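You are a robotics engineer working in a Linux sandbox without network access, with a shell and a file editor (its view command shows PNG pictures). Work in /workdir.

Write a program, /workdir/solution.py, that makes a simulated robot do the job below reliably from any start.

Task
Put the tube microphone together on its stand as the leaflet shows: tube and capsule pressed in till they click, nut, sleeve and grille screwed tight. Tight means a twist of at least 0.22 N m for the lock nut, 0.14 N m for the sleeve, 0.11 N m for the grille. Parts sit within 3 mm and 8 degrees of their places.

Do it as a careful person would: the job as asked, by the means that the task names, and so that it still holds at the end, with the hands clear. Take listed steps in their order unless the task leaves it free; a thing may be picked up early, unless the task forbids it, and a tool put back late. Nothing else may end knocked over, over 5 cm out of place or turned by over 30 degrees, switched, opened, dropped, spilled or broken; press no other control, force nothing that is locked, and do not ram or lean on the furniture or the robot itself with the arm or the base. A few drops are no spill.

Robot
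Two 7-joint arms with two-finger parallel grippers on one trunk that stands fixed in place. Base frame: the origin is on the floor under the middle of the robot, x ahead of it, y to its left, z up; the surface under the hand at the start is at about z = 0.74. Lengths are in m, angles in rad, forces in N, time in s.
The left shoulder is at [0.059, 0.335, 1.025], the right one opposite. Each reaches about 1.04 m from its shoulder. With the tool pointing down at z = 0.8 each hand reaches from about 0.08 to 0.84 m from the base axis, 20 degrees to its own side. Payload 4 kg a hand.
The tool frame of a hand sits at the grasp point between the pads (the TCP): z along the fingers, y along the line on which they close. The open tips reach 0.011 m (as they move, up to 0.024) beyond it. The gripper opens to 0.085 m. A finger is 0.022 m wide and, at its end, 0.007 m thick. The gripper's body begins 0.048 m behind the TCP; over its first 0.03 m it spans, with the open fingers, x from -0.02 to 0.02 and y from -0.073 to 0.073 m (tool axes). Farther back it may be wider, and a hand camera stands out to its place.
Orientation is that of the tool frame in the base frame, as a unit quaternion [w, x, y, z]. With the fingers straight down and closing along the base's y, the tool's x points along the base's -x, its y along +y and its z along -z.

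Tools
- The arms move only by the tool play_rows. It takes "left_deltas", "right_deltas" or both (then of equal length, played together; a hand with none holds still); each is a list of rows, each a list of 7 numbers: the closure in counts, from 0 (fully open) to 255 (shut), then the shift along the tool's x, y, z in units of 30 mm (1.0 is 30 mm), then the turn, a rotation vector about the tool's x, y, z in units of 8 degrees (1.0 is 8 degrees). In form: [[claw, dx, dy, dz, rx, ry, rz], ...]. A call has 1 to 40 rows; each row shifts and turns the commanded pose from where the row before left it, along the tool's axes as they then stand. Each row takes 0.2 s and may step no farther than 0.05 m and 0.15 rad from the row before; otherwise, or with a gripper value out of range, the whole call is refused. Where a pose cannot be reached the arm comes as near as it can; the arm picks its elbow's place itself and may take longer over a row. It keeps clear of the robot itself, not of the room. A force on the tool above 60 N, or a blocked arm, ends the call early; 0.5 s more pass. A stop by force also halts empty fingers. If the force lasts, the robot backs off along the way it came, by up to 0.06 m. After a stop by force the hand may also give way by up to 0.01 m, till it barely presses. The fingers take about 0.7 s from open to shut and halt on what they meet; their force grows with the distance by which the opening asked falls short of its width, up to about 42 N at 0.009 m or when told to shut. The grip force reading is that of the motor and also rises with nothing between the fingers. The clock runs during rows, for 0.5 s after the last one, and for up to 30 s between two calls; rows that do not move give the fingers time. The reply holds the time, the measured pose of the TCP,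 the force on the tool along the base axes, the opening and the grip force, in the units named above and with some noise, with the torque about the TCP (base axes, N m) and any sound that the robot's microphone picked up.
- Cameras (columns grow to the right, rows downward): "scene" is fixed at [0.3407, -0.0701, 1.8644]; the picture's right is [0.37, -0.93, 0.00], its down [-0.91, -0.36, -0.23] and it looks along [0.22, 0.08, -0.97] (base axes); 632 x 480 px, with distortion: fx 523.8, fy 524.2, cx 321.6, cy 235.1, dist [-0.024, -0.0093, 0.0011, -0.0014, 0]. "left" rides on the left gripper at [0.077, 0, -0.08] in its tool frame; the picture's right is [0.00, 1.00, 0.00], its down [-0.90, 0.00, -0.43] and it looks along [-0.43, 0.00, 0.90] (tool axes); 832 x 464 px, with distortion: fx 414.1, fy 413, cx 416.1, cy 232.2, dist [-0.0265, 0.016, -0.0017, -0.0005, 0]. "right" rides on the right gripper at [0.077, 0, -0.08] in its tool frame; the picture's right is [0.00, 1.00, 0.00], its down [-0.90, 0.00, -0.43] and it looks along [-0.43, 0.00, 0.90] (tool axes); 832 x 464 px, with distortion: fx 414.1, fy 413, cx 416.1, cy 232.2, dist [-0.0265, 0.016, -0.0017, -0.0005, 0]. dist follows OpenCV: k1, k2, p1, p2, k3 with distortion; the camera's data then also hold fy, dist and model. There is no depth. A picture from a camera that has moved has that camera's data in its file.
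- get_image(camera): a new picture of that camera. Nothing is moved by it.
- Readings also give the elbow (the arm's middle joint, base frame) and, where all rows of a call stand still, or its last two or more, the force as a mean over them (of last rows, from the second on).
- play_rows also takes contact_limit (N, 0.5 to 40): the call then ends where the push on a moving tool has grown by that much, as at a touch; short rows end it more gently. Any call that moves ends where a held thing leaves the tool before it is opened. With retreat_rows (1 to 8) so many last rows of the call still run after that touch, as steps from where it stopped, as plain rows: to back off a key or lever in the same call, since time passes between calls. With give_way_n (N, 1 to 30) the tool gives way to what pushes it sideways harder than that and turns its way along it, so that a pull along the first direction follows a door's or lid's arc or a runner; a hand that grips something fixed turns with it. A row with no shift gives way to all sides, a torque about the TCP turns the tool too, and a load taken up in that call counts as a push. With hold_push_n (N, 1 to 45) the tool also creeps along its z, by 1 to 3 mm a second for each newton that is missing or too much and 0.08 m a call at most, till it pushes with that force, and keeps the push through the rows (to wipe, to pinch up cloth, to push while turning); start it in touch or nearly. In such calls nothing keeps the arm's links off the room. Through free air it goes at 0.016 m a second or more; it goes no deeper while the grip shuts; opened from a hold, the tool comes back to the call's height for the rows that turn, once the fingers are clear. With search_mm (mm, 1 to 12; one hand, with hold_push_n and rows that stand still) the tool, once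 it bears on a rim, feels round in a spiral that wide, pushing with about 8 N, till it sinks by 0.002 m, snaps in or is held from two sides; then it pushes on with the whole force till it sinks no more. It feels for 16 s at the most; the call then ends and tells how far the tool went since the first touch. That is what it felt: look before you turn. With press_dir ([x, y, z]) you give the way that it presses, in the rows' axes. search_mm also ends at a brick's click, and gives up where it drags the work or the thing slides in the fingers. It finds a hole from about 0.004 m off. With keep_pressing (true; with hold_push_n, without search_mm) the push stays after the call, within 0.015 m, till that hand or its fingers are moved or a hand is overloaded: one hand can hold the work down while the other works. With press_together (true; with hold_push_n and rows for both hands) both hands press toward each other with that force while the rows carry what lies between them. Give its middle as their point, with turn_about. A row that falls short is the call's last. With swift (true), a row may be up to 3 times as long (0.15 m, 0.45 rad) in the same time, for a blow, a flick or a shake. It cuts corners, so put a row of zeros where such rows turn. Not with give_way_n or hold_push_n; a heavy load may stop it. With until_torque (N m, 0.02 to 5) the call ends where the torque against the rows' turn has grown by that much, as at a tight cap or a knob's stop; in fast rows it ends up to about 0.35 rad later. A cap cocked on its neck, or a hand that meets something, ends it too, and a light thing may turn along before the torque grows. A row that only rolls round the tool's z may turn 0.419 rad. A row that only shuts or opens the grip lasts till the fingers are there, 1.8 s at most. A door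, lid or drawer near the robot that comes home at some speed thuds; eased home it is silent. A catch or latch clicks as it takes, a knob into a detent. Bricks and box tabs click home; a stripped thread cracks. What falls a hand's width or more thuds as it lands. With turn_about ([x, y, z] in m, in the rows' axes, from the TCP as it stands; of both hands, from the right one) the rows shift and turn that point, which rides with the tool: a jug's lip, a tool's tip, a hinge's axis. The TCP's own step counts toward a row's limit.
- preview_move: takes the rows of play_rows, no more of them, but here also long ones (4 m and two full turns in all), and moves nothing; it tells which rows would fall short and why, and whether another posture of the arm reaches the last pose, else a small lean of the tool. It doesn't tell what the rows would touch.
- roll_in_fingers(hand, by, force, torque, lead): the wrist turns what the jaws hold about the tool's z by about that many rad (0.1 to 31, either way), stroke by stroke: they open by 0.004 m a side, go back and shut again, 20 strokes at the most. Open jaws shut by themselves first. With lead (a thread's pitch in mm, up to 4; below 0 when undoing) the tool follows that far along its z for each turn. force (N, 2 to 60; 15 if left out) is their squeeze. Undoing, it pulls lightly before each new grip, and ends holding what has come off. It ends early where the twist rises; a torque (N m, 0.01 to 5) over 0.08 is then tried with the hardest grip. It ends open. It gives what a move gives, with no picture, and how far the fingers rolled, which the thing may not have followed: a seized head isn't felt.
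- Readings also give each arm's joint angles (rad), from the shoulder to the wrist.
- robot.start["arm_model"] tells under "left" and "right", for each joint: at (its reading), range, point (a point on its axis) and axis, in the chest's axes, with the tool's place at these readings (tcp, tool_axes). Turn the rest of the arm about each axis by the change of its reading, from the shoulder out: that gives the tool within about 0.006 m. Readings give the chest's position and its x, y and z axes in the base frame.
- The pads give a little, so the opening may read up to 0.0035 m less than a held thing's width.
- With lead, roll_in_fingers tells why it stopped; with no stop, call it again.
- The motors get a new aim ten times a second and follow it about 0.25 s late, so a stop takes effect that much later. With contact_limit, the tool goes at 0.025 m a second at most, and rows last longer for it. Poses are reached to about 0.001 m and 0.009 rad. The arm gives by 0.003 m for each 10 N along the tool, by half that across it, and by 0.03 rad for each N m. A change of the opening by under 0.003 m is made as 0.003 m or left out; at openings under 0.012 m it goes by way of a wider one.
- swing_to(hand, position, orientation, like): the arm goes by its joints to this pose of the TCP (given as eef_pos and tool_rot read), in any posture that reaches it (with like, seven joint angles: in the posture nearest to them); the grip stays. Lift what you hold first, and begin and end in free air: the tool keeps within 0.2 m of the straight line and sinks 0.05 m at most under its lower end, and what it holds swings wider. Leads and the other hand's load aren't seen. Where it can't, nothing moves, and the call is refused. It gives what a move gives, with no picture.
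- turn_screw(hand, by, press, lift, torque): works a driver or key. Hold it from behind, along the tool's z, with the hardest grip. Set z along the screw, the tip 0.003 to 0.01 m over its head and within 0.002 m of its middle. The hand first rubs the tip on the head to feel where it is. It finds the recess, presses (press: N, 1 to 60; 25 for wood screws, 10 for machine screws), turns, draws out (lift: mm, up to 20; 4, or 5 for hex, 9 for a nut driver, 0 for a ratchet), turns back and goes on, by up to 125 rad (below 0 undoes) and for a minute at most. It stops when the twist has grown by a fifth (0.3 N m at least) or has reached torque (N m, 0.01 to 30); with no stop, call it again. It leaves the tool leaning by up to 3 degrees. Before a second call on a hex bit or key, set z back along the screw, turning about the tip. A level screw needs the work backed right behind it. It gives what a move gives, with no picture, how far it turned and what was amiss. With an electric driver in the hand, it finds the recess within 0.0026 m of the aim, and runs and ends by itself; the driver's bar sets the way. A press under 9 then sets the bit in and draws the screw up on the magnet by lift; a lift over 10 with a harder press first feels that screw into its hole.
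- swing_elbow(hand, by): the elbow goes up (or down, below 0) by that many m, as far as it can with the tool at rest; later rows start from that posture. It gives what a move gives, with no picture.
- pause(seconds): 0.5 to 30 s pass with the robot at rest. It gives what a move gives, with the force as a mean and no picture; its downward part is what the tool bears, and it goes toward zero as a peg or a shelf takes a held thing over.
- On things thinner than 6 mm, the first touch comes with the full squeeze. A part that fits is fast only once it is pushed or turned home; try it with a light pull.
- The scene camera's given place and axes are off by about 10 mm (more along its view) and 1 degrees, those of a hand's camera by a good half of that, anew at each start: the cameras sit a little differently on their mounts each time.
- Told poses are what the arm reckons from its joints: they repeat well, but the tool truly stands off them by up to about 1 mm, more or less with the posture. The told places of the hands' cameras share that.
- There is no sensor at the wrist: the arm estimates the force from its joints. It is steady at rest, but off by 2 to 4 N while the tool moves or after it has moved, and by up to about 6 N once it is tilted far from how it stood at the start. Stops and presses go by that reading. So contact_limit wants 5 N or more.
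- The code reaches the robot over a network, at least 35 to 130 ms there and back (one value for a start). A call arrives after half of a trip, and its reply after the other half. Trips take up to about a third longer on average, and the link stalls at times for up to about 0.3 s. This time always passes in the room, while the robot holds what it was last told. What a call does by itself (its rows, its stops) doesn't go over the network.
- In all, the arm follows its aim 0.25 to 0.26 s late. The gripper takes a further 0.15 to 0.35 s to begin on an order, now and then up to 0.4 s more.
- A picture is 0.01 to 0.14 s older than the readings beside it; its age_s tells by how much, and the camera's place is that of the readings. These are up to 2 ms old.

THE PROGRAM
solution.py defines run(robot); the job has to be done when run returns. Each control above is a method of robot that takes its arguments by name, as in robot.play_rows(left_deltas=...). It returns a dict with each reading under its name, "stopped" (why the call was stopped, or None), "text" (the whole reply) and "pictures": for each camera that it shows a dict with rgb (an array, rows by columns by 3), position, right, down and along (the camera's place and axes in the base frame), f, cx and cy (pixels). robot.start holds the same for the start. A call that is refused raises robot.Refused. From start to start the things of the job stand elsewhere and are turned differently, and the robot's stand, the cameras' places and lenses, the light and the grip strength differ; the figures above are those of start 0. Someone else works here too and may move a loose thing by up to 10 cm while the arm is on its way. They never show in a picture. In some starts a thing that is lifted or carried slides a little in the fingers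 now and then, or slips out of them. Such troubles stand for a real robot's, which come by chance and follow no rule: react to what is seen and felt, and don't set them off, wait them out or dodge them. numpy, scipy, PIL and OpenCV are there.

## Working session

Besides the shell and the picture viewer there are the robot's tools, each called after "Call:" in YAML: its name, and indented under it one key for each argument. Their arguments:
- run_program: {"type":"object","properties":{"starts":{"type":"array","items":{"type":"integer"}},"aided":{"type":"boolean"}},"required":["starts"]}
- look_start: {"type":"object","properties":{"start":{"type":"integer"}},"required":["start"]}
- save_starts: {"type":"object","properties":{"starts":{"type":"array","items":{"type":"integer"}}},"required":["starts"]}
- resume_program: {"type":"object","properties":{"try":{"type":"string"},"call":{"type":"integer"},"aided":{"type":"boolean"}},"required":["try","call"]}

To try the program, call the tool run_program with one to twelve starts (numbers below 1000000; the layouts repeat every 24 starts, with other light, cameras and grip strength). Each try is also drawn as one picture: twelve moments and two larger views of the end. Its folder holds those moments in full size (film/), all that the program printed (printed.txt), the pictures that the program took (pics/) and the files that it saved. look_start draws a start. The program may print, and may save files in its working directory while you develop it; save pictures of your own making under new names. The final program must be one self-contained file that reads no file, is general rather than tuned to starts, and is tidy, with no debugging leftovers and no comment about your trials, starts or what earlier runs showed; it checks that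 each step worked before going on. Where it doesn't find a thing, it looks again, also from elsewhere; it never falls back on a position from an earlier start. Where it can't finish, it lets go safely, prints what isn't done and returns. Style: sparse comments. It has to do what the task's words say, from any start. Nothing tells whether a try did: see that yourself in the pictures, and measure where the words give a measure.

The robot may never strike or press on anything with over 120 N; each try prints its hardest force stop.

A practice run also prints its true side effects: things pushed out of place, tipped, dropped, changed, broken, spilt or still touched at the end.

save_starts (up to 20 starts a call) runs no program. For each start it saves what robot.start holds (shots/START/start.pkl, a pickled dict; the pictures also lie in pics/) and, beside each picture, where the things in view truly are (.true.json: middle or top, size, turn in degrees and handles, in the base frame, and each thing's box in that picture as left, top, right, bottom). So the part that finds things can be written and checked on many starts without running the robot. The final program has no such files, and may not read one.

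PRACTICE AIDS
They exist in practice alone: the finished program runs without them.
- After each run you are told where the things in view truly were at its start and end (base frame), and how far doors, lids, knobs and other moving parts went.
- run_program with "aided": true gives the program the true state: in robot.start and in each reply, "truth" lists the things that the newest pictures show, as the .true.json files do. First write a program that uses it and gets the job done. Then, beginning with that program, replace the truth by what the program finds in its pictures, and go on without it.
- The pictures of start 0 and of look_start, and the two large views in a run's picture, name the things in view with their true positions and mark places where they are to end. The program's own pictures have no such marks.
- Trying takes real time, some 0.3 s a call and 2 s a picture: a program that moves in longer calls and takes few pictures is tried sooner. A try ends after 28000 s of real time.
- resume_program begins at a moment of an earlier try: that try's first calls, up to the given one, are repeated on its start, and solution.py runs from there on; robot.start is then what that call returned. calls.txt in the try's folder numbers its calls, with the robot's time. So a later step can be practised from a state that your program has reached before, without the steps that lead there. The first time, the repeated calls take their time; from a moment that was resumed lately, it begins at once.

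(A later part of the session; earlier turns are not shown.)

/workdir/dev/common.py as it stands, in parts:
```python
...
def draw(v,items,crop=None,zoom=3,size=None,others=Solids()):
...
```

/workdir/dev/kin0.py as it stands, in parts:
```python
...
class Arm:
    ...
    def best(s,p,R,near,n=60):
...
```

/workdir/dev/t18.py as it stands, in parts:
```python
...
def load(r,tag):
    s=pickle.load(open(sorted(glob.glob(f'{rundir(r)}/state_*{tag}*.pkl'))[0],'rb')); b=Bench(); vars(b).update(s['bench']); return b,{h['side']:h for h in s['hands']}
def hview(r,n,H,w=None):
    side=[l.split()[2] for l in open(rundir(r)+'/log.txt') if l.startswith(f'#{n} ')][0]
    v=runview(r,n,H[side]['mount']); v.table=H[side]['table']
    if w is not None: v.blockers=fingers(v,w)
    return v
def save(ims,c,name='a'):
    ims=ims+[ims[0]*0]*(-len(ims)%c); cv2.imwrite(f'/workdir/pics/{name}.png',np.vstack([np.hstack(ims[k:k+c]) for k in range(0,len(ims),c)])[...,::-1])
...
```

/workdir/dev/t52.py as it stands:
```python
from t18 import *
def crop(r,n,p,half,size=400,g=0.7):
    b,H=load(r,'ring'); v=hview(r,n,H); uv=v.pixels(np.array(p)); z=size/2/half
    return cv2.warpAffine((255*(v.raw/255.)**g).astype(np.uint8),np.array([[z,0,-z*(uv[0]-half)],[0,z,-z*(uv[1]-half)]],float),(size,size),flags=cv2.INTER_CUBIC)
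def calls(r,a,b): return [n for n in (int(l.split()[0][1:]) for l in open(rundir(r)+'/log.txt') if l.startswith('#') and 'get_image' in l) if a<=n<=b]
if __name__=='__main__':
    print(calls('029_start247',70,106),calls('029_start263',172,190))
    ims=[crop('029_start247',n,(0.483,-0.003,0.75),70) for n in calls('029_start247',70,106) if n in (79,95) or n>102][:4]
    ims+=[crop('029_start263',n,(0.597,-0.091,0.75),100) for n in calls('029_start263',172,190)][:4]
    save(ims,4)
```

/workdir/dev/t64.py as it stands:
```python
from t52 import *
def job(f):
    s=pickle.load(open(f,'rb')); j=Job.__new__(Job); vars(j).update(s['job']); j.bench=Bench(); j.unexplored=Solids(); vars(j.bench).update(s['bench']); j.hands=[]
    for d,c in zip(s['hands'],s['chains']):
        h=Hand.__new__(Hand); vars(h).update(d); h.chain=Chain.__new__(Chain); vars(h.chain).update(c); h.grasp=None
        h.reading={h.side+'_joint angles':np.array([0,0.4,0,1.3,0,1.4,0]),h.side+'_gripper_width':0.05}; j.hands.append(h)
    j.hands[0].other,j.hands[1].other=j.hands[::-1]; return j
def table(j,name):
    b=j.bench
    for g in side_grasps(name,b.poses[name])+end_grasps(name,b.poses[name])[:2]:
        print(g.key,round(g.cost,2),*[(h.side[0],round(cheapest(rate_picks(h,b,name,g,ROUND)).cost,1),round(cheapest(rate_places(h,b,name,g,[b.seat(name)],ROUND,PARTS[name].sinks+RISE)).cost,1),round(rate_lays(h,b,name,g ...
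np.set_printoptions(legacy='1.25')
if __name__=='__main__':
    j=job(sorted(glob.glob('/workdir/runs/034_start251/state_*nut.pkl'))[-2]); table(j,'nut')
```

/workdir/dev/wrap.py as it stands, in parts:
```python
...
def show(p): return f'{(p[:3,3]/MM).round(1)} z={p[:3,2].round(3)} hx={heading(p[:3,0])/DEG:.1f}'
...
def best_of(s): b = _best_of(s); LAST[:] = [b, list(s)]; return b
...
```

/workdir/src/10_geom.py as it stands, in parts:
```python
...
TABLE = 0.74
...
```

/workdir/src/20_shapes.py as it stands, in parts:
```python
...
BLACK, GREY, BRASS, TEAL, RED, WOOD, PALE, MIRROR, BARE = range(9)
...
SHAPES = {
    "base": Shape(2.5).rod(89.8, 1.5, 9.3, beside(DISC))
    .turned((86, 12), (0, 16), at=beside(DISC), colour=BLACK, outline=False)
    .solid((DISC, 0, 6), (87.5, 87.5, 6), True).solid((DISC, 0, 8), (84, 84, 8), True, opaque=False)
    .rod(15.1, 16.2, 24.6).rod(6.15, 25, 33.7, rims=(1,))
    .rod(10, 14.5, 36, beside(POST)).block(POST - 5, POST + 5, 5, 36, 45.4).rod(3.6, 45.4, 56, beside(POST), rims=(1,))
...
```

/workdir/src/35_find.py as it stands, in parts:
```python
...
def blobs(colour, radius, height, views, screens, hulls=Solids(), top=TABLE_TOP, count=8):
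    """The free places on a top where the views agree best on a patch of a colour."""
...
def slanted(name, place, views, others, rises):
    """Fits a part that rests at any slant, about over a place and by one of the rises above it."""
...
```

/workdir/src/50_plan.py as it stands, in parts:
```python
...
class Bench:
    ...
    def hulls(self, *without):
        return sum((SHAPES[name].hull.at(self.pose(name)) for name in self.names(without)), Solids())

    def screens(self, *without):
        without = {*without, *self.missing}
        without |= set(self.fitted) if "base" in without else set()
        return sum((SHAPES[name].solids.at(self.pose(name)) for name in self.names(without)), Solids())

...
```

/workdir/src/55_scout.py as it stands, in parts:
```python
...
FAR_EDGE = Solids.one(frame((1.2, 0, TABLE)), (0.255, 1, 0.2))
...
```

```bash
cd /workdir; grep -v "^#" runs/035_start262/log.txt | cut -c1-130 | grep -v "base moved" | head -30; echo; grep -n -v "^#.*get_image" runs/036_start264/log.txt | cut -c1-190 | sed -E 's/ T=\[[^]]*\]//' | head -120
```

```text
  == filter real 1149s
  hunt filter [ 554. -236.  746.] z=[-0.453  0.892 -0.   ] hx=131.9 sup 0.52 col 0.89
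  hunt filter [ 554.8 -234.4  746.1] z=[-0.458  0.889 -0.   ] hx=102.0 sup 0.50 col 0.96
  slanted [ 555.  -234.5  747.6] z=[-0.459  0.888 -0.012] hx=95.9 sup 0.60 col 0.96
  FOUND filter False [ 0.506 -0.14   0.746] tilt 90
  TRUTH found filter [0.506, -0.139, 0.747] yaw -153.0 tilt 91 [0.738, 0.756]
  plan filter 1.7 right (90, 0) direct open 36 1s
  hunt filter [ 556.  -234.5  746.1] z=[-0.457  0.89  -0.   ] hx=113.3 sup 0.63 col 0.93
  spot filter [ 555.9 -234.4  746.2] z=[-0.456  0.89  -0.   ] hx=103.6 moved [1.1 0.  0.1] 0.1 sup 0.63 col 0.93 [0.63, 0.12]
  spot holder [ 731.2 -177.6  740. ] z=[-0. -0.  1.] hx=6.4 moved [ 1.6  2.  -0. ] 0.5 sup 0.78 col 0.92 [0.78]
  plan filter 0.9 right (90, 0) direct open 36 0s
  spot filter [ 556.3 -234.7  746.2] z=[-0.456  0.89  -0.   ] hx=106.6 moved [ 0.4 -0.3 -0. ] 0.0 sup 0.52 col 0.93 [0.52]
  held filter slid [-0.5 -0.4 -0.1] turned [-0.  -0.   0.1] sup [0.37 0.57]
  held filter slid [ 0.1  0.2 -0. ] turned [-0.  0. -0.] sup [0.33 0.34]
  held filter slid [-0.   0.2  0.1] turned [ 0.  -0.  -0.1] sup [0.37 0.44]
  held filter slid [-0.  -0.   0.1] turned [-0.  0.  0.] sup [0.37 0.39]
  lowered filter 21.1
  held filter slid [ 0.   0.1 -0. ] turned [-0. -0. -0.] sup [0.36 0.31]
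  lowered filter 21.1
  seated filter [ 0.  -0.7  0.1] z=[-0.002  0.002  1.   ] hx=-7.6 sup 0.29 col 0.90 1 False
REFUSED swing_to {'hand': 'right', 'position': [0.624, 0.062, 1.098], 'orientation': [-0.415, 0.315, 0.592, 0.615]} it found no wa
  seated filter [ 0.8 -0.2 -0. ] z=[-0.005 -0.001  1.   ] hx=-5.4 sup 0.20 col 0.95 2 False
  seated filter [ 0.4 -0.7 -0.1] z=[ 0.    -0.007  1.   ] hx=0.7 sup 0.38 col 0.94 2 True
  RECOVER None

1:#633 pause seconds=0.5 t=1707.3
2:  == filter real 1313s
3:#634 swing_to left t=1711.4 pos=[0.6637, -0.1681, 0.978] F=[0.2, -0.2, -1.9] w=0.0361 g=0.0
5:#636 swing_to left t=1720.7 pos=[0.6076, -0.1681, 0.9452] F=[-1.2, 1.8, -2.5] w=0.0361 g=0.1
7:  hunt filter [644.3 -49.9 763. ] z=[ 0.037  0.999 -0.   ] hx=63.4 sup 0.05 col 0.84 NO
8:#638 swing_to left t=1737.6 pos=[0.8485, 0.2067, 1.371] F=[-0.8, -0.2, -5.3] w=0.0361 g=0.1
9:#639 swing_to left t=1744.3 pos=[0.7222, 0.0722, 1.1588] F=[-1.6, 1.8, -3.6] w=0.0361 g=0.1
10:#640 swing_to left t=1746.5 pos=[0.6457, 0.1507, 1.0163] F=[-1.6, 1.3, -3.2] w=0.0361 g=0.0
11:#641 swing_to left t=1747.9 pos=[0.648, 0.1704, 0.8933] F=[-2.4, 0.9, -1.1] w=0.0361 g=0.1
13:#643 swing_to left t=1753.6 pos=[0.7995, 0.1928, 0.9517] F=[-1.0, 0.0, -2.8] w=0.0361 g=0.1
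14:#644 swing_to left t=1755.8 pos=[0.6478, 0.1555, 0.9049] F=[-2.2, 0.1, -2.0] w=0.0361 g=0.0
15:#645 swing_to left t=1758.3 pos=[0.6484, 0.1508, 0.9084] F=[-0.2, 2.0, -1.5] w=0.0361 g=0.0
17:  hunt filter [ 680.9 -214.8  746. ] z=[-0.967 -0.253  0.   ] hx=28.8 sup 0.10 col 0.63 NO
18:  slanted [606.5  48.8 650.7] z=[0.231 0.401 0.886] hx=-58.9 sup 0.07 col 0.35 NO
19:#647 swing_to left t=1792.1 pos=[0.4198, 0.419, 1.0409] F=[-1.4, 1.5, -1.5] w=0.0361 g=0.0
21:#649 swing_to left t=1795.2 pos=[0.6402, 0.4189, 1.0401] F=[0.0, 0.9, 0.3] w=0.0361 g=0.0
23:#651 swing_to left t=1810.1 pos=[0.6205, 0.1595, 1.0289] F=[-0.5, 0.3, -1.4] w=0.0361 g=0.0
24:#652 swing_to left t=1812.0 pos=[0.6199, 0.1391, 1.0408] F=[-2.1, -0.4, 1.1] w=0.0361 g=0.1
26:#654 swing_to left t=1815.3 pos=[0.2697, 0.5183, 1.1008] F=[-1.0, 1.0, 0.0] w=0.0361 g=0.1
27:#655 swing_to right t=1819.7 pos=[0.4159, 0.0577, 1.0438] F=[0.8, -2.2, 0.1] w=0.0601 g=0.2
28:#656 swing_to right t=1820.7 pos=[0.4, 0.0802, 1.0403] F=[3.0, -2.1, 0.5] w=0.0601 g=0.1
30:#658 swing_to right t=1824.8 pos=[0.421, -0.2201, 1.0397] F=[1.3, -1.6, 1.6] w=0.0601 g=0.0
32:#660 swing_to right t=1827.8 pos=[0.6404, -0.1994, 1.0398] F=[1.5, -2.5, 0.1] w=0.0601 g=0.1
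34:  hunt filter [ 598.3 -128.5  746. ] z=[-0.147 -0.989  0.   ] hx=86.4 sup 0.06 col 0.85 NO
35:#662 swing_to right t=1861.9 pos=[0.6006, -0.1741, 0.908] F=[1.1, -0.8, 0.5] w=0.0601 g=0.1
37:#664 swing_to right t=1868.6 pos=[0.566, -0.3323, 0.8874] F=[2.5, -1.5, -1.1] w=0.0601 g=0.1
39:  hunt filter [727.3  73.1 762. ] z=[-0.373 -0.928  0.013] hx=65.5 sup 0.09 col 0.90
40:  slanted [ 725.1 -211.2  878.6] z=[-0.776 -0.344 -0.529] hx=111.1 sup 0.10 col 0.33 NO
41:#666 swing_to right t=1898.3 pos=[0.6578, -0.0947, 0.9195] F=[1.1, -1.3, -0.1] w=0.0601 g=0.0
43:#668 swing_to right t=1904.2 pos=[0.8455, -0.096, 1.0155] F=[2.5, -2.3, -1.0] w=0.0601 g=0.0
44:#669 swing_to right t=1907.2 pos=[0.6592, -0.1475, 0.8841] F=[2.8, -1.2, 1.2] w=0.0601 g=0.0
46:  hunt filter [ 626.6 -127.   746. ] z=[-0.63  -0.776 -0.   ] hx=-130.5 sup 0.12 col 0.78
47:  slanted [542.6  -8.3 884.1] z=[ 0.775 -0.289 -0.561] hx=-98.3 sup 0.10 col 0.41 NO
48:#671 swing_to right t=1939.5 pos=[0.7936, -0.6211, 1.1784] F=[0.5, -2.1, -0.6] w=0.0601 g=0.0
49:#672 swing_to right t=1944.2 pos=[0.3009, -0.5799, 1.0975] F=[2.1, -1.8, 0.4] w=0.0601 g=0.1
50:#673 swing_to right t=1945.3 pos=[0.2706, -0.5196, 1.0997] F=[1.9, -1.2, 1.1] w=0.0601 g=0.2
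51:#674 swing_to left t=1947.4 pos=[0.4202, 0.4189, 1.0407] F=[-0.4, 1.3, -0.9] w=0.0361 g=0.1
53:#676 swing_to left t=1950.4 pos=[0.6404, 0.4188, 1.0407] F=[0.6, 0.9, -1.7] w=0.0361 g=0.0
55:#678 swing_to left t=1953.4 pos=[0.6205, 0.1397, 1.0403] F=[-0.3, 1.6, 0.0] w=0.0361 g=0.0
57:#680 swing_to left t=1957.2 pos=[0.27, 0.5193, 1.1003] F=[-1.2, 1.3, -0.6] w=0.0361 g=0.1
58:#681 swing_to right t=1964.7 pos=[0.42, 0.051, 1.0442] F=[1.9, -1.6, 1.5] w=0.0601 g=0.1
59:#682 swing_to right t=1965.8 pos=[0.4006, 0.0801, 1.0398] F=[1.7, -1.1, -0.6] w=0.0601 g=0.1
61:#684 swing_to right t=1968.3 pos=[0.4206, -0.2201, 1.0395] F=[1.5, -1.6, -0.2] w=0.0601 g=0.0
63:#686 swing_to right t=1971.4 pos=[0.6408, -0.2002, 1.039] F=[1.2, 0.3, 1.1] w=0.0601 g=0.0
65:  hunt filter [ 594.9 -131.3  746. ] z=[-0.15  -0.989  0.   ] hx=89.7 sup 0.06 col 0.89 NO
66:#688 swing_to right t=1994.1 pos=[0.5974, -0.2946, 0.9085] F=[0.7, -1.4, 0.5] w=0.0601 g=0.1
68:#690 swing_to right t=2001.4 pos=[0.5623, -0.1373, 0.8881] F=[2.2, -2.1, -0.4] w=0.0601 g=0.0
70:  hunt filter [742.5 -14.5 762.7] z=[-0.646 -0.763  0.008] hx=-5.4 sup 0.07 col 0.74 NO
71:  slanted [ 714.2 -200.   896.5] z=[-0.737 -0.431 -0.52 ] hx=-66.3 sup 0.06 col 0.39 NO
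72:#692 swing_to right t=2030.0 pos=[0.2705, -0.5198, 1.0997] F=[0.9, -2.2, 2.4] w=0.0601 g=0.1
73:#693 swing_to left t=2039.4 pos=[0.4197, 0.4201, 1.0398] F=[-0.8, 1.4, 0.8] w=0.0361 g=0.0
75:#695 swing_to left t=2042.4 pos=[0.641, 0.4195, 1.0406] F=[-1.7, 1.7, -0.5] w=0.0361 g=0.3
77:#697 swing_to left t=2044.7 pos=[0.6199, 0.1397, 1.0395] F=[-0.4, 2.4, -0.4] w=0.0361 g=0.2
79:#699 swing_to left t=2048.4 pos=[0.2696, 0.5197, 1.1004] F=[0.2, 1.6, -1.4] w=0.0361 g=0.0
80:#700 swing_to right t=2053.0 pos=[0.4296, 0.0362, 1.0471] F=[1.7, -1.4, 0.5] w=0.0601 g=0.1
81:#701 swing_to right t=2054.0 pos=[0.4007, 0.0798, 1.0395] F=[2.0, -1.6, 1.4] w=0.0601 g=0.0
83:#703 swing_to right t=2056.6 pos=[0.4206, -0.2201, 1.0403] F=[1.9, -0.5, 0.3] w=0.0601 g=0.0
85:#705 swing_to right t=2059.7 pos=[0.6402, -0.1999, 1.0395] F=[0.5, -1.9, -0.4] w=0.0601 g=0.0
87:  hunt filter [652.3 -95.3 763.5] z=[-0.02   1.    -0.001] hx=7.6 sup 0.04 col 0.88 NO
88:#707 swing_to right t=2086.9 pos=[0.6688, -0.0999, 0.8955] F=[1.6, -1.2, -0.1] w=0.0601 g=0.2
90:#709 swing_to right t=2097.6 pos=[0.633, -0.0882, 0.905] F=[1.5, -2.4, 0.8] w=0.0601 g=0.1
92:  hunt filter [729.1  79.8 763.5] z=[ 0.252 -0.968 -0.005] hx=-144.7 sup 0.04 col 0.82 NO
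93:  slanted [737.1 179.9 781.8] z=[-0.561 -0.804 -0.198] hx=-139.7 sup 0.27 col 0.25 NO
94:  FOUND filter False [ 0.56  -0.209  0.746] tilt 90
98:  TRUTH found filter unseen
99:  plan filter 3.4 left (90, 0) direct open 36 1s
100:#714 swing_to right t=2126.1 pos=[0.2699, -0.5202, 1.1] F=[2.4, -0.7, 0.3] w=0.0601 g=0.2
101:#715 swing_to left t=2134.8 pos=[0.4786, 0.0082, 0.9172] F=[0.1, 0.8, -1.2] w=0.0361 g=0.0
102:#716 swing_to left t=2138.7 pos=[0.5597, -0.1896, 0.8456] F=[-0.9, 0.8, -1.2] w=0.0361 g=0.0
104:  hunt filter [ 618.4 -124.6  746. ] z=[-0.455 -0.89   0.   ] hx=129.3 sup 0.06 col 0.79 NO
105:  spot filter [ 624.3 -121.3  746. ] z=[-0.546 -0.838 -0.   ] hx=-103.8 moved [-2.3  5.7 -0. ] 6.0 sup 0.05 col 0.80 NO [0.05, 0.02]
106:  RECOVER it is not where it was
107:#718 play_rows 3 rows claw 147 sum [-0.03  0.   -1.64 -0.    0.03 -0.03] contact_limit=15 t=2143.9 pos=[0.555, -0.1846, 0.8949] F=[0.8, 0.8, -0.9] w=0.0361 g=0.1
108:#719 pause seconds=0.5 t=2144.9
109:  == filter real 1949s
110:#720 swing_to left t=2147.5 pos=[0.578, -0.0976, 0.9911] F=[-0.9, 2.1, -0.2] w=0.0361 g=0.0
112:#722 swing_to left t=2158.6 pos=[0.5757, -0.1008, 0.9906] F=[1.1, 0.3, -1.3] w=0.0361 g=0.1
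114:  hunt filter [692.3 -42.3 762.8] z=[0.455 0.891 0.006] hx=-137.8 sup 0.09 col 0.82
115:#724 swing_to left t=2172.8 pos=[0.6619, 0.0123, 1.0353] F=[-0.5, 0.6, 0.9] w=0.0361 g=0.0
116:#725 swing_to left t=2175.9 pos=[0.7386, 0.1127, 1.0047] F=[-1.2, -0.1, -1.5] w=0.0361 g=0.1
117:#726 swing_to left t=2177.0 pos=[0.749, 0.1267, 0.9198] F=[-2.2, 1.1, 0.8] w=0.0361 g=0.1
119:#728 swing_to left t=2179.5 pos=[0.7281, 0.0837, 1.0348] F=[0.0, 0.7, -2.2] w=0.0361 g=0.2
120:#729 swing_to left t=2182.1 pos=[0.6805, -0.0163, 1.0261] F=[-2.0, -1.2, -0.7] w=0.0361 g=0.0
121:#730 swing_to left t=2184.1 pos=[0.6763, -0.025, 0.9058] F=[0.2, 0.8, 0.1] w=0.0361 g=0.1
123:  hunt filter [ 681.3 -244.9  746. ] z=[-0.954  0.298  0.   ] hx=-18.9 sup 0.14 col 0.63
124:  slanted [652.4 162.9 900.8] z=[ 0.546 -0.511 -0.664] hx=-137.2 sup 0.10 col 0.69 NO
125:#732 swing_to left t=2214.2 pos=[0.5379, -0.1694, 0.9084] F=[-0.1, 0.3, 0.4] w=0.0361 g=0.0
127:#734 swing_to left t=2223.8 pos=[0.4935, -0.1308, 0.8407] F=[-0.4, 0.4, -2.5] w=0.0361 g=0.0
128:#735 swing_to left t=2225.1 pos=[0.4876, -0.114, 0.8542] F=[-0.7, 0.1, -2.5] w=0.0361 g=0.1
130:  hunt filter [637.2  75.8 763.4] z=[ 0.61  -0.792 -0.002] hx=-53.9 sup 0.12 col 0.65
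131:  slanted [ 612.6 -258.6  671.3] z=[-0.372  0.53   0.762] hx=-4.9 sup 0.09 col 0.79 NO
132:#737 swing_to left t=2262.1 pos=[0.445, 0.4083, 1.0252] F=[-1.2, 0.4, 0.9] w=0.0361 g=0.2
133:#738 swing_to left t=2263.1 pos=[0.4201, 0.419, 1.0402] F=[-0.6, 0.4, 1.0] w=0.0361 g=0.1
135:#740 swing_to left t=2266.1 pos=[0.6402, 0.4191, 1.04] F=[0.0, -0.4, 0.0] w=0.0361 g=0.2
137:#742 swing_to left t=2280.9 pos=[0.6212, 0.1626, 1.0264] F=[-1.6, 0.1, -1.1] w=0.0361 g=0.1
138:#743 swing_to left t=2283.0 pos=[0.6203, 0.1393, 1.0403] F=[-1.1, 1.1, -2.0] w=0.0361 g=0.1
140:#745 swing_to left t=2286.3 pos=[0.2696, 0.5192, 1.0995] F=[-1.1, 1.4, 1.2] w=0.0361 g=0.0
141:#746 swing_to right t=2295.6 pos=[0.4161, 0.0569, 1.0442] F=[0.8, -1.4, -0.5] w=0.0601 g=0.0
142:#747 swing_to right t=2296.6 pos=[0.4004, 0.0805, 1.0399] F=[0.4, -1.5, 0.9] w=0.0601 g=0.0
144:#749 swing_to right t=2300.7 pos=[0.4208, -0.2196, 1.0399] F=[0.8, -1.7, 1.3] w=0.0601 g=0.0
146:#751 swing_to right t=2303.8 pos=[0.6408, -0.1995, 1.0391] F=[1.3, -1.9, 1.1] w=0.0601 g=0.1
148:  hunt filter [ 596.5 -129.6  745.9] z=[-0.13  -0.992  0.   ] hx=85.6 sup 0.08 col 0.81 NO
149:#753 swing_to right t=2337.9 pos=[0.6012, -0.1754, 0.9081] F=[2.3, -1.5, 0.1] w=0.0601 g=0.1
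151:#755 swing_to right t=2344.8 pos=[0.5658, -0.3337, 0.8876] F=[2.1, -1.7, 0.4] w=0.0601 g=0.1
153:  hunt filter [727.7  74.  762.2] z=[-0.374 -0.927  0.008] hx=106.5 sup 0.09 col 0.90
154:  slanted [ 726.7 -193.4  867.9] z=[-0.751 -0.447 -0.485] hx=-62.1 sup 0.08 col 0.37 NO
155:#757 swing_to right t=2374.9 pos=[0.6581, -0.0932, 0.9191] F=[2.0, -0.7, 1.4] w=0.0601 g=0.1
157:#759 swing_to right t=2380.7 pos=[0.8466, -0.0954, 1.0152] F=[1.7, -1.8, -0.2] w=0.0601 g=0.1
158:#760 swing_to right t=2383.8 pos=[0.6589, -0.1457, 0.8827] F=[1.0, -1.0, -0.8] w=0.0601 g=0.0
160:  hunt filter [ 680.1 -137.5  746. ] z=[-0.314 -0.949 -0.   ] hx=-79.1 sup 0.07 col 0.88 NO
161:  slanted [506.9 -49.1 776.2] z=[ 0.997 -0.067  0.042] hx=85.9 sup 0.13 col 0.33 NO
162:#762 swing_to right t=2415.9 pos=[0.7909, -0.6231, 1.1756] F=[1.1, -1.9, -0.6] w=0.0601 g=0.0
163:#763 swing_to right t=2420.6 pos=[0.3011, -0.5792, 1.0975] F=[1.5, -2.3, 0.2] w=0.0601 g=0.1
164:#764 swing_to right t=2421.7 pos=[0.2712, -0.5195, 1.0996] F=[1.7, -2.2, 0.7] w=0.0601 g=0.1
165:#765 swing_to left t=2423.7 pos=[0.4205, 0.4186, 1.0402] F=[-1.7, 0.9, 0.3] w=0.0361 g=0.1
167:#767 swing_to left t=2426.8 pos=[0.6403, 0.4191, 1.0397] F=[0.7, 1.8, -0.2] w=0.0361 g=0.1
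169:#769 swing_to left t=2429.2 pos=[0.6198, 0.1393, 1.0395] F=[1.5, 2.0, -2.4] w=0.0361 g=0.1
171:#771 swing_to left t=2432.8 pos=[0.2701, 0.5193, 1.1003] F=[-0.8, -0.4, -0.4] w=0.0361 g=0.1
172:#772 swing_to right t=2440.4 pos=[0.4195, 0.0509, 1.045] F=[0.9, -1.3, -0.3] w=0.0601 g=0.0
173:#773 swing_to right t=2441.4 pos=[0.4011, 0.0799, 1.0398] F=[0.8, -0.7, -1.0] w=0.0601 g=0.1
```

View /workdir/runs/036_start264/film.png

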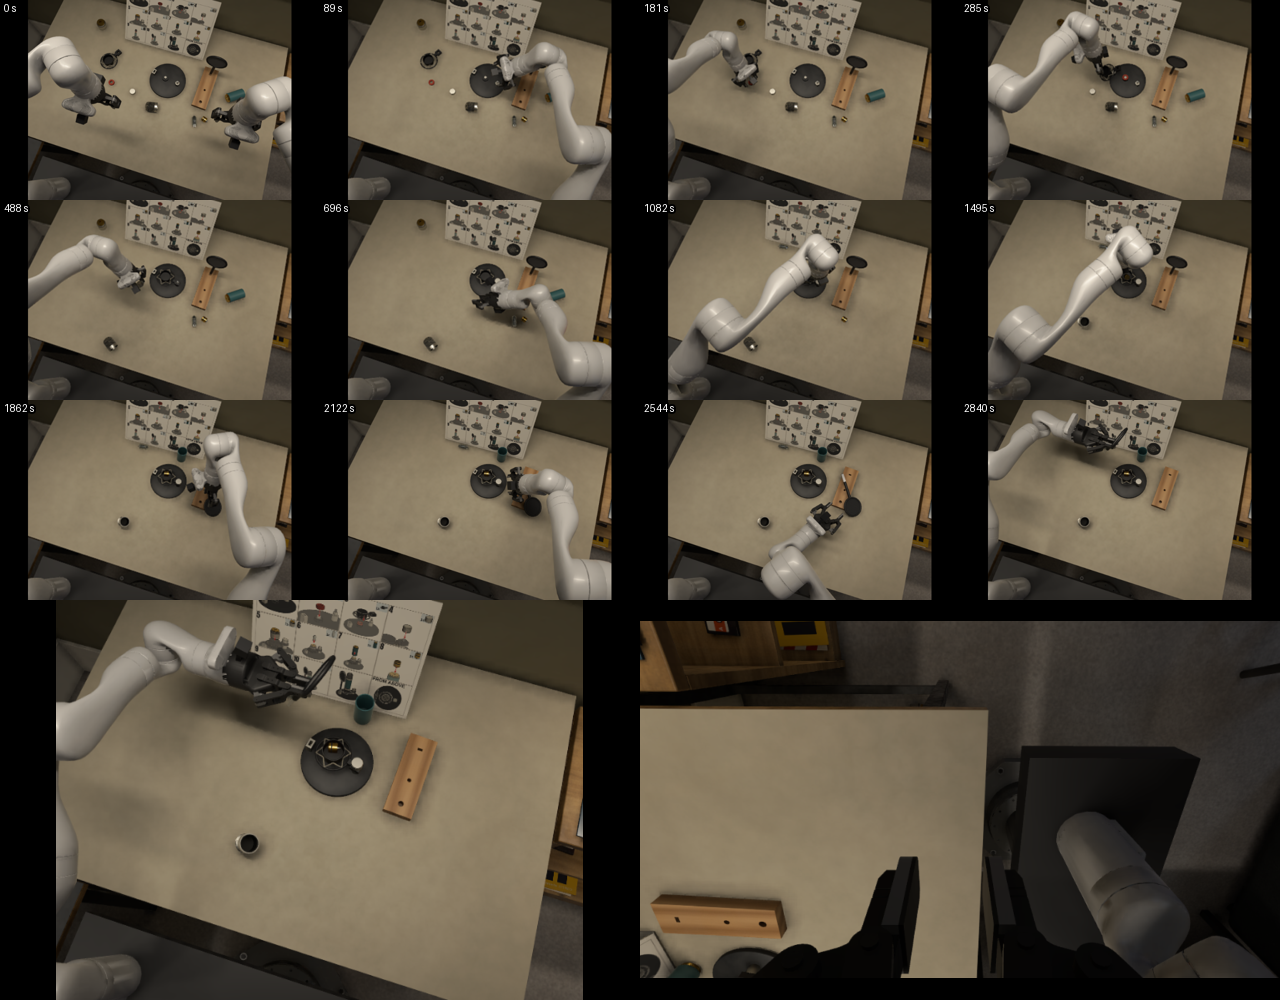

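```bash
cd /workdir; grep -n -v "^#" runs/036_start264/log.txt | cut -c1-150 | tail -32; cat > dev/t66.py <<'E'
from t64 import *
r='036_start264'
j=job(sorted(glob.glob(f'/workdir/runs/{r}/state_*filter.pkl'))[0]); b=j.bench; _,H=load(r,'filter'); b.missing.add('filter'); ims=[]
for ns in ((635,637),(657,659,661),(721,723)):
    V=[hview(r,n,H,0.036) for n in ns]; S=b.screens('filter'); best=[]
    for p in blobs(BLACK,0.035,0.02,V,S,b.hulls('filter')+FAR_EDGE,count=3):
        t=time.time(); x=slanted('filter',np.r_[p[:2],TABLE],V,S,np.arange(0,0.025,0.008)); print(ns,p,show(x.pose),round(x.support,2),round(x.colour,2),round(time.time()-t,1)); best.append(x)
    x=best_of(best); ims+=[draw(v,[(SHAPES['filter'],x.pose)],crop=(0,-184,832,832),size=440,others=S)[90:350] for v in V]
save(ims,4)
E
cd dev; python3 t66.py
```

```text
221:  lowered filter -1.4
225:  == filter real 2624s
226:  plan filter 2.3 left (90, 0) direct open 36 1s
233:  hunt filter [444.2   3.6 746. ] z=[-0.708 -0.707 -0.   ] hx=-152.0 sup 0.33 col 0.93
234:  spot filter [466.4  25.2 746. ] z=[-0.711 -0.704 -0.   ] hx=-121.6 moved [ 1.4  0.3 -0. ] 0.3 sup 0.55 col 0.93 [0.55, 0.11, 0.28]
235:  plan filter 1.7 left (90, 0) direct open 36 1s
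238:  spot filter [466.5  25.3 746. ] z=[-0.711 -0.703 -0.   ] hx=-125.2 moved [ 0.1  0.1 -0. ] 0.1 sup 0.50 col 0.93 [0.5]
244:  held filter slid [ 0.1  0.2 -2.9] turned [ 2.  -1.2 -0. ] sup [0.39 0.54]
248:  held filter slid [ 1.1 -0.3 -9.5] turned [-2.9 -4.4 -0.1] sup [0.48 0.38]
249:  base moved [-0.2 -1.5  0.2] -0.79 sup [0.1  0.12]  
252:  held filter slid [ 0.1  0.  -0.1] turned [-0.  0. -0.] sup [0.43 0.35]
253:  base moved [0. 0. 0.] 0.0 sup [0.11 0.  ]  GONE
260:  hunt base [680.5  33.3 740.5] z=[0. 0. 1.] hx=-101.5 sup 0.27 col 0.75
271:  held filter slid [-1.9 -0.2 -1. ] turned [-2.1  0.1 -0.2] sup [0.49 0.47]
272:  base moved [1.7 1.3 0. ] -0.6 sup [0.17 0.2 ]  
275:  held filter slid [-5.  -0.  -5.1] turned [-0.2 -1.3 -0. ] sup [0.38 0.4 ]
276:  base moved [0. 0. 0.] 0.0 sup [0.17 0.02]  GONE
284:  hunt base [684.2  31.9 740. ] z=[ 0. -0.  1.] hx=-104.5 sup 0.26 col 0.81
297:  held filter slid [-0.  0.  0.] turned [ 0. -0. -0.] sup [0.07 0.1 ]
298:  base moved [ 1.4  2.5 -0. ] -0.13 sup [0.17 0.19]  
301:  held filter slid [  0.8  -0.1 -37.7] turned [  0.  -21.1   0. ] sup [0.28 0.29]
302:  base moved [0. 0. 0.] 0.0 sup [0.16 0.  ]  
303:  RECOVER it has turned too far in the fingers
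306:  == filter real 3020s
307:  RECOVER the hand cannot bring it to its seat
310:  == filter real 3023s
311:  RECOVER the hand cannot bring it to its seat
314:  == filter real 3026s
315:  RECOVER the hand cannot bring it to its seat
318:  == filter real 3029s
319:  RECOVER the hand cannot bring it to its seat
320:  ABORTED
(635, 637) [ 0.62  -0.225  0.76 ] [ 448.21 -237.89  732.52] z=[0.982 0.113 0.153] hx=-109.5 0.39 0.25 9.4
(635, 637) [0.8067 0.1717 0.76  ] [880.63 219.52 668.57] z=[-0.388 -0.443  0.808] hx=0.2 0.31 0.25 15.0
(635, 637) [ 0.6783 -0.2017  0.76  ] [ 810.19 -146.06  665.58] z=[-0.74  -0.189  0.645] hx=-60.0 0.14 0.25 20.4
(657, 659, 661) [ 0.6083 -0.225   0.76  ] [ 740.66 -124.61  800.56] z=[-0.783 -0.569 -0.25 ] hx=-100.6 0.45 0.89 20.4
(657, 659, 661) [ 0.8883 -0.365   0.76  ] [ 960.73 -411.31  638.68] z=[-0.37   0.156  0.916] hx=67.8 0.26 0.88 12.0
(657, 659, 661) [0.41   0.1483 0.76  ] [523.08 168.57 936.41] z=[-0.52  -0.134 -0.844] hx=-97.5 0.07 0.2 12.4
(721, 723) [ 0.6083 -0.225   0.76  ] [ 740.45 -125.25  800.68] z=[-0.782 -0.567 -0.258] hx=-102.1 0.69 0.95 12.8
(721, 723) [ 0.6667 -0.2017  0.76  ] [ 761.81 -182.12  644.71] z=[-0.546  0.038  0.837] hx=-59.8 0.22 0.25 19.9
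(721, 723) [ 0.55   -0.2017  0.76  ] [ 730.01 -144.    800.4 ] z=[-0.954 -0.283 -0.093] hx=-75.5 0.07 0.45 19.6
```

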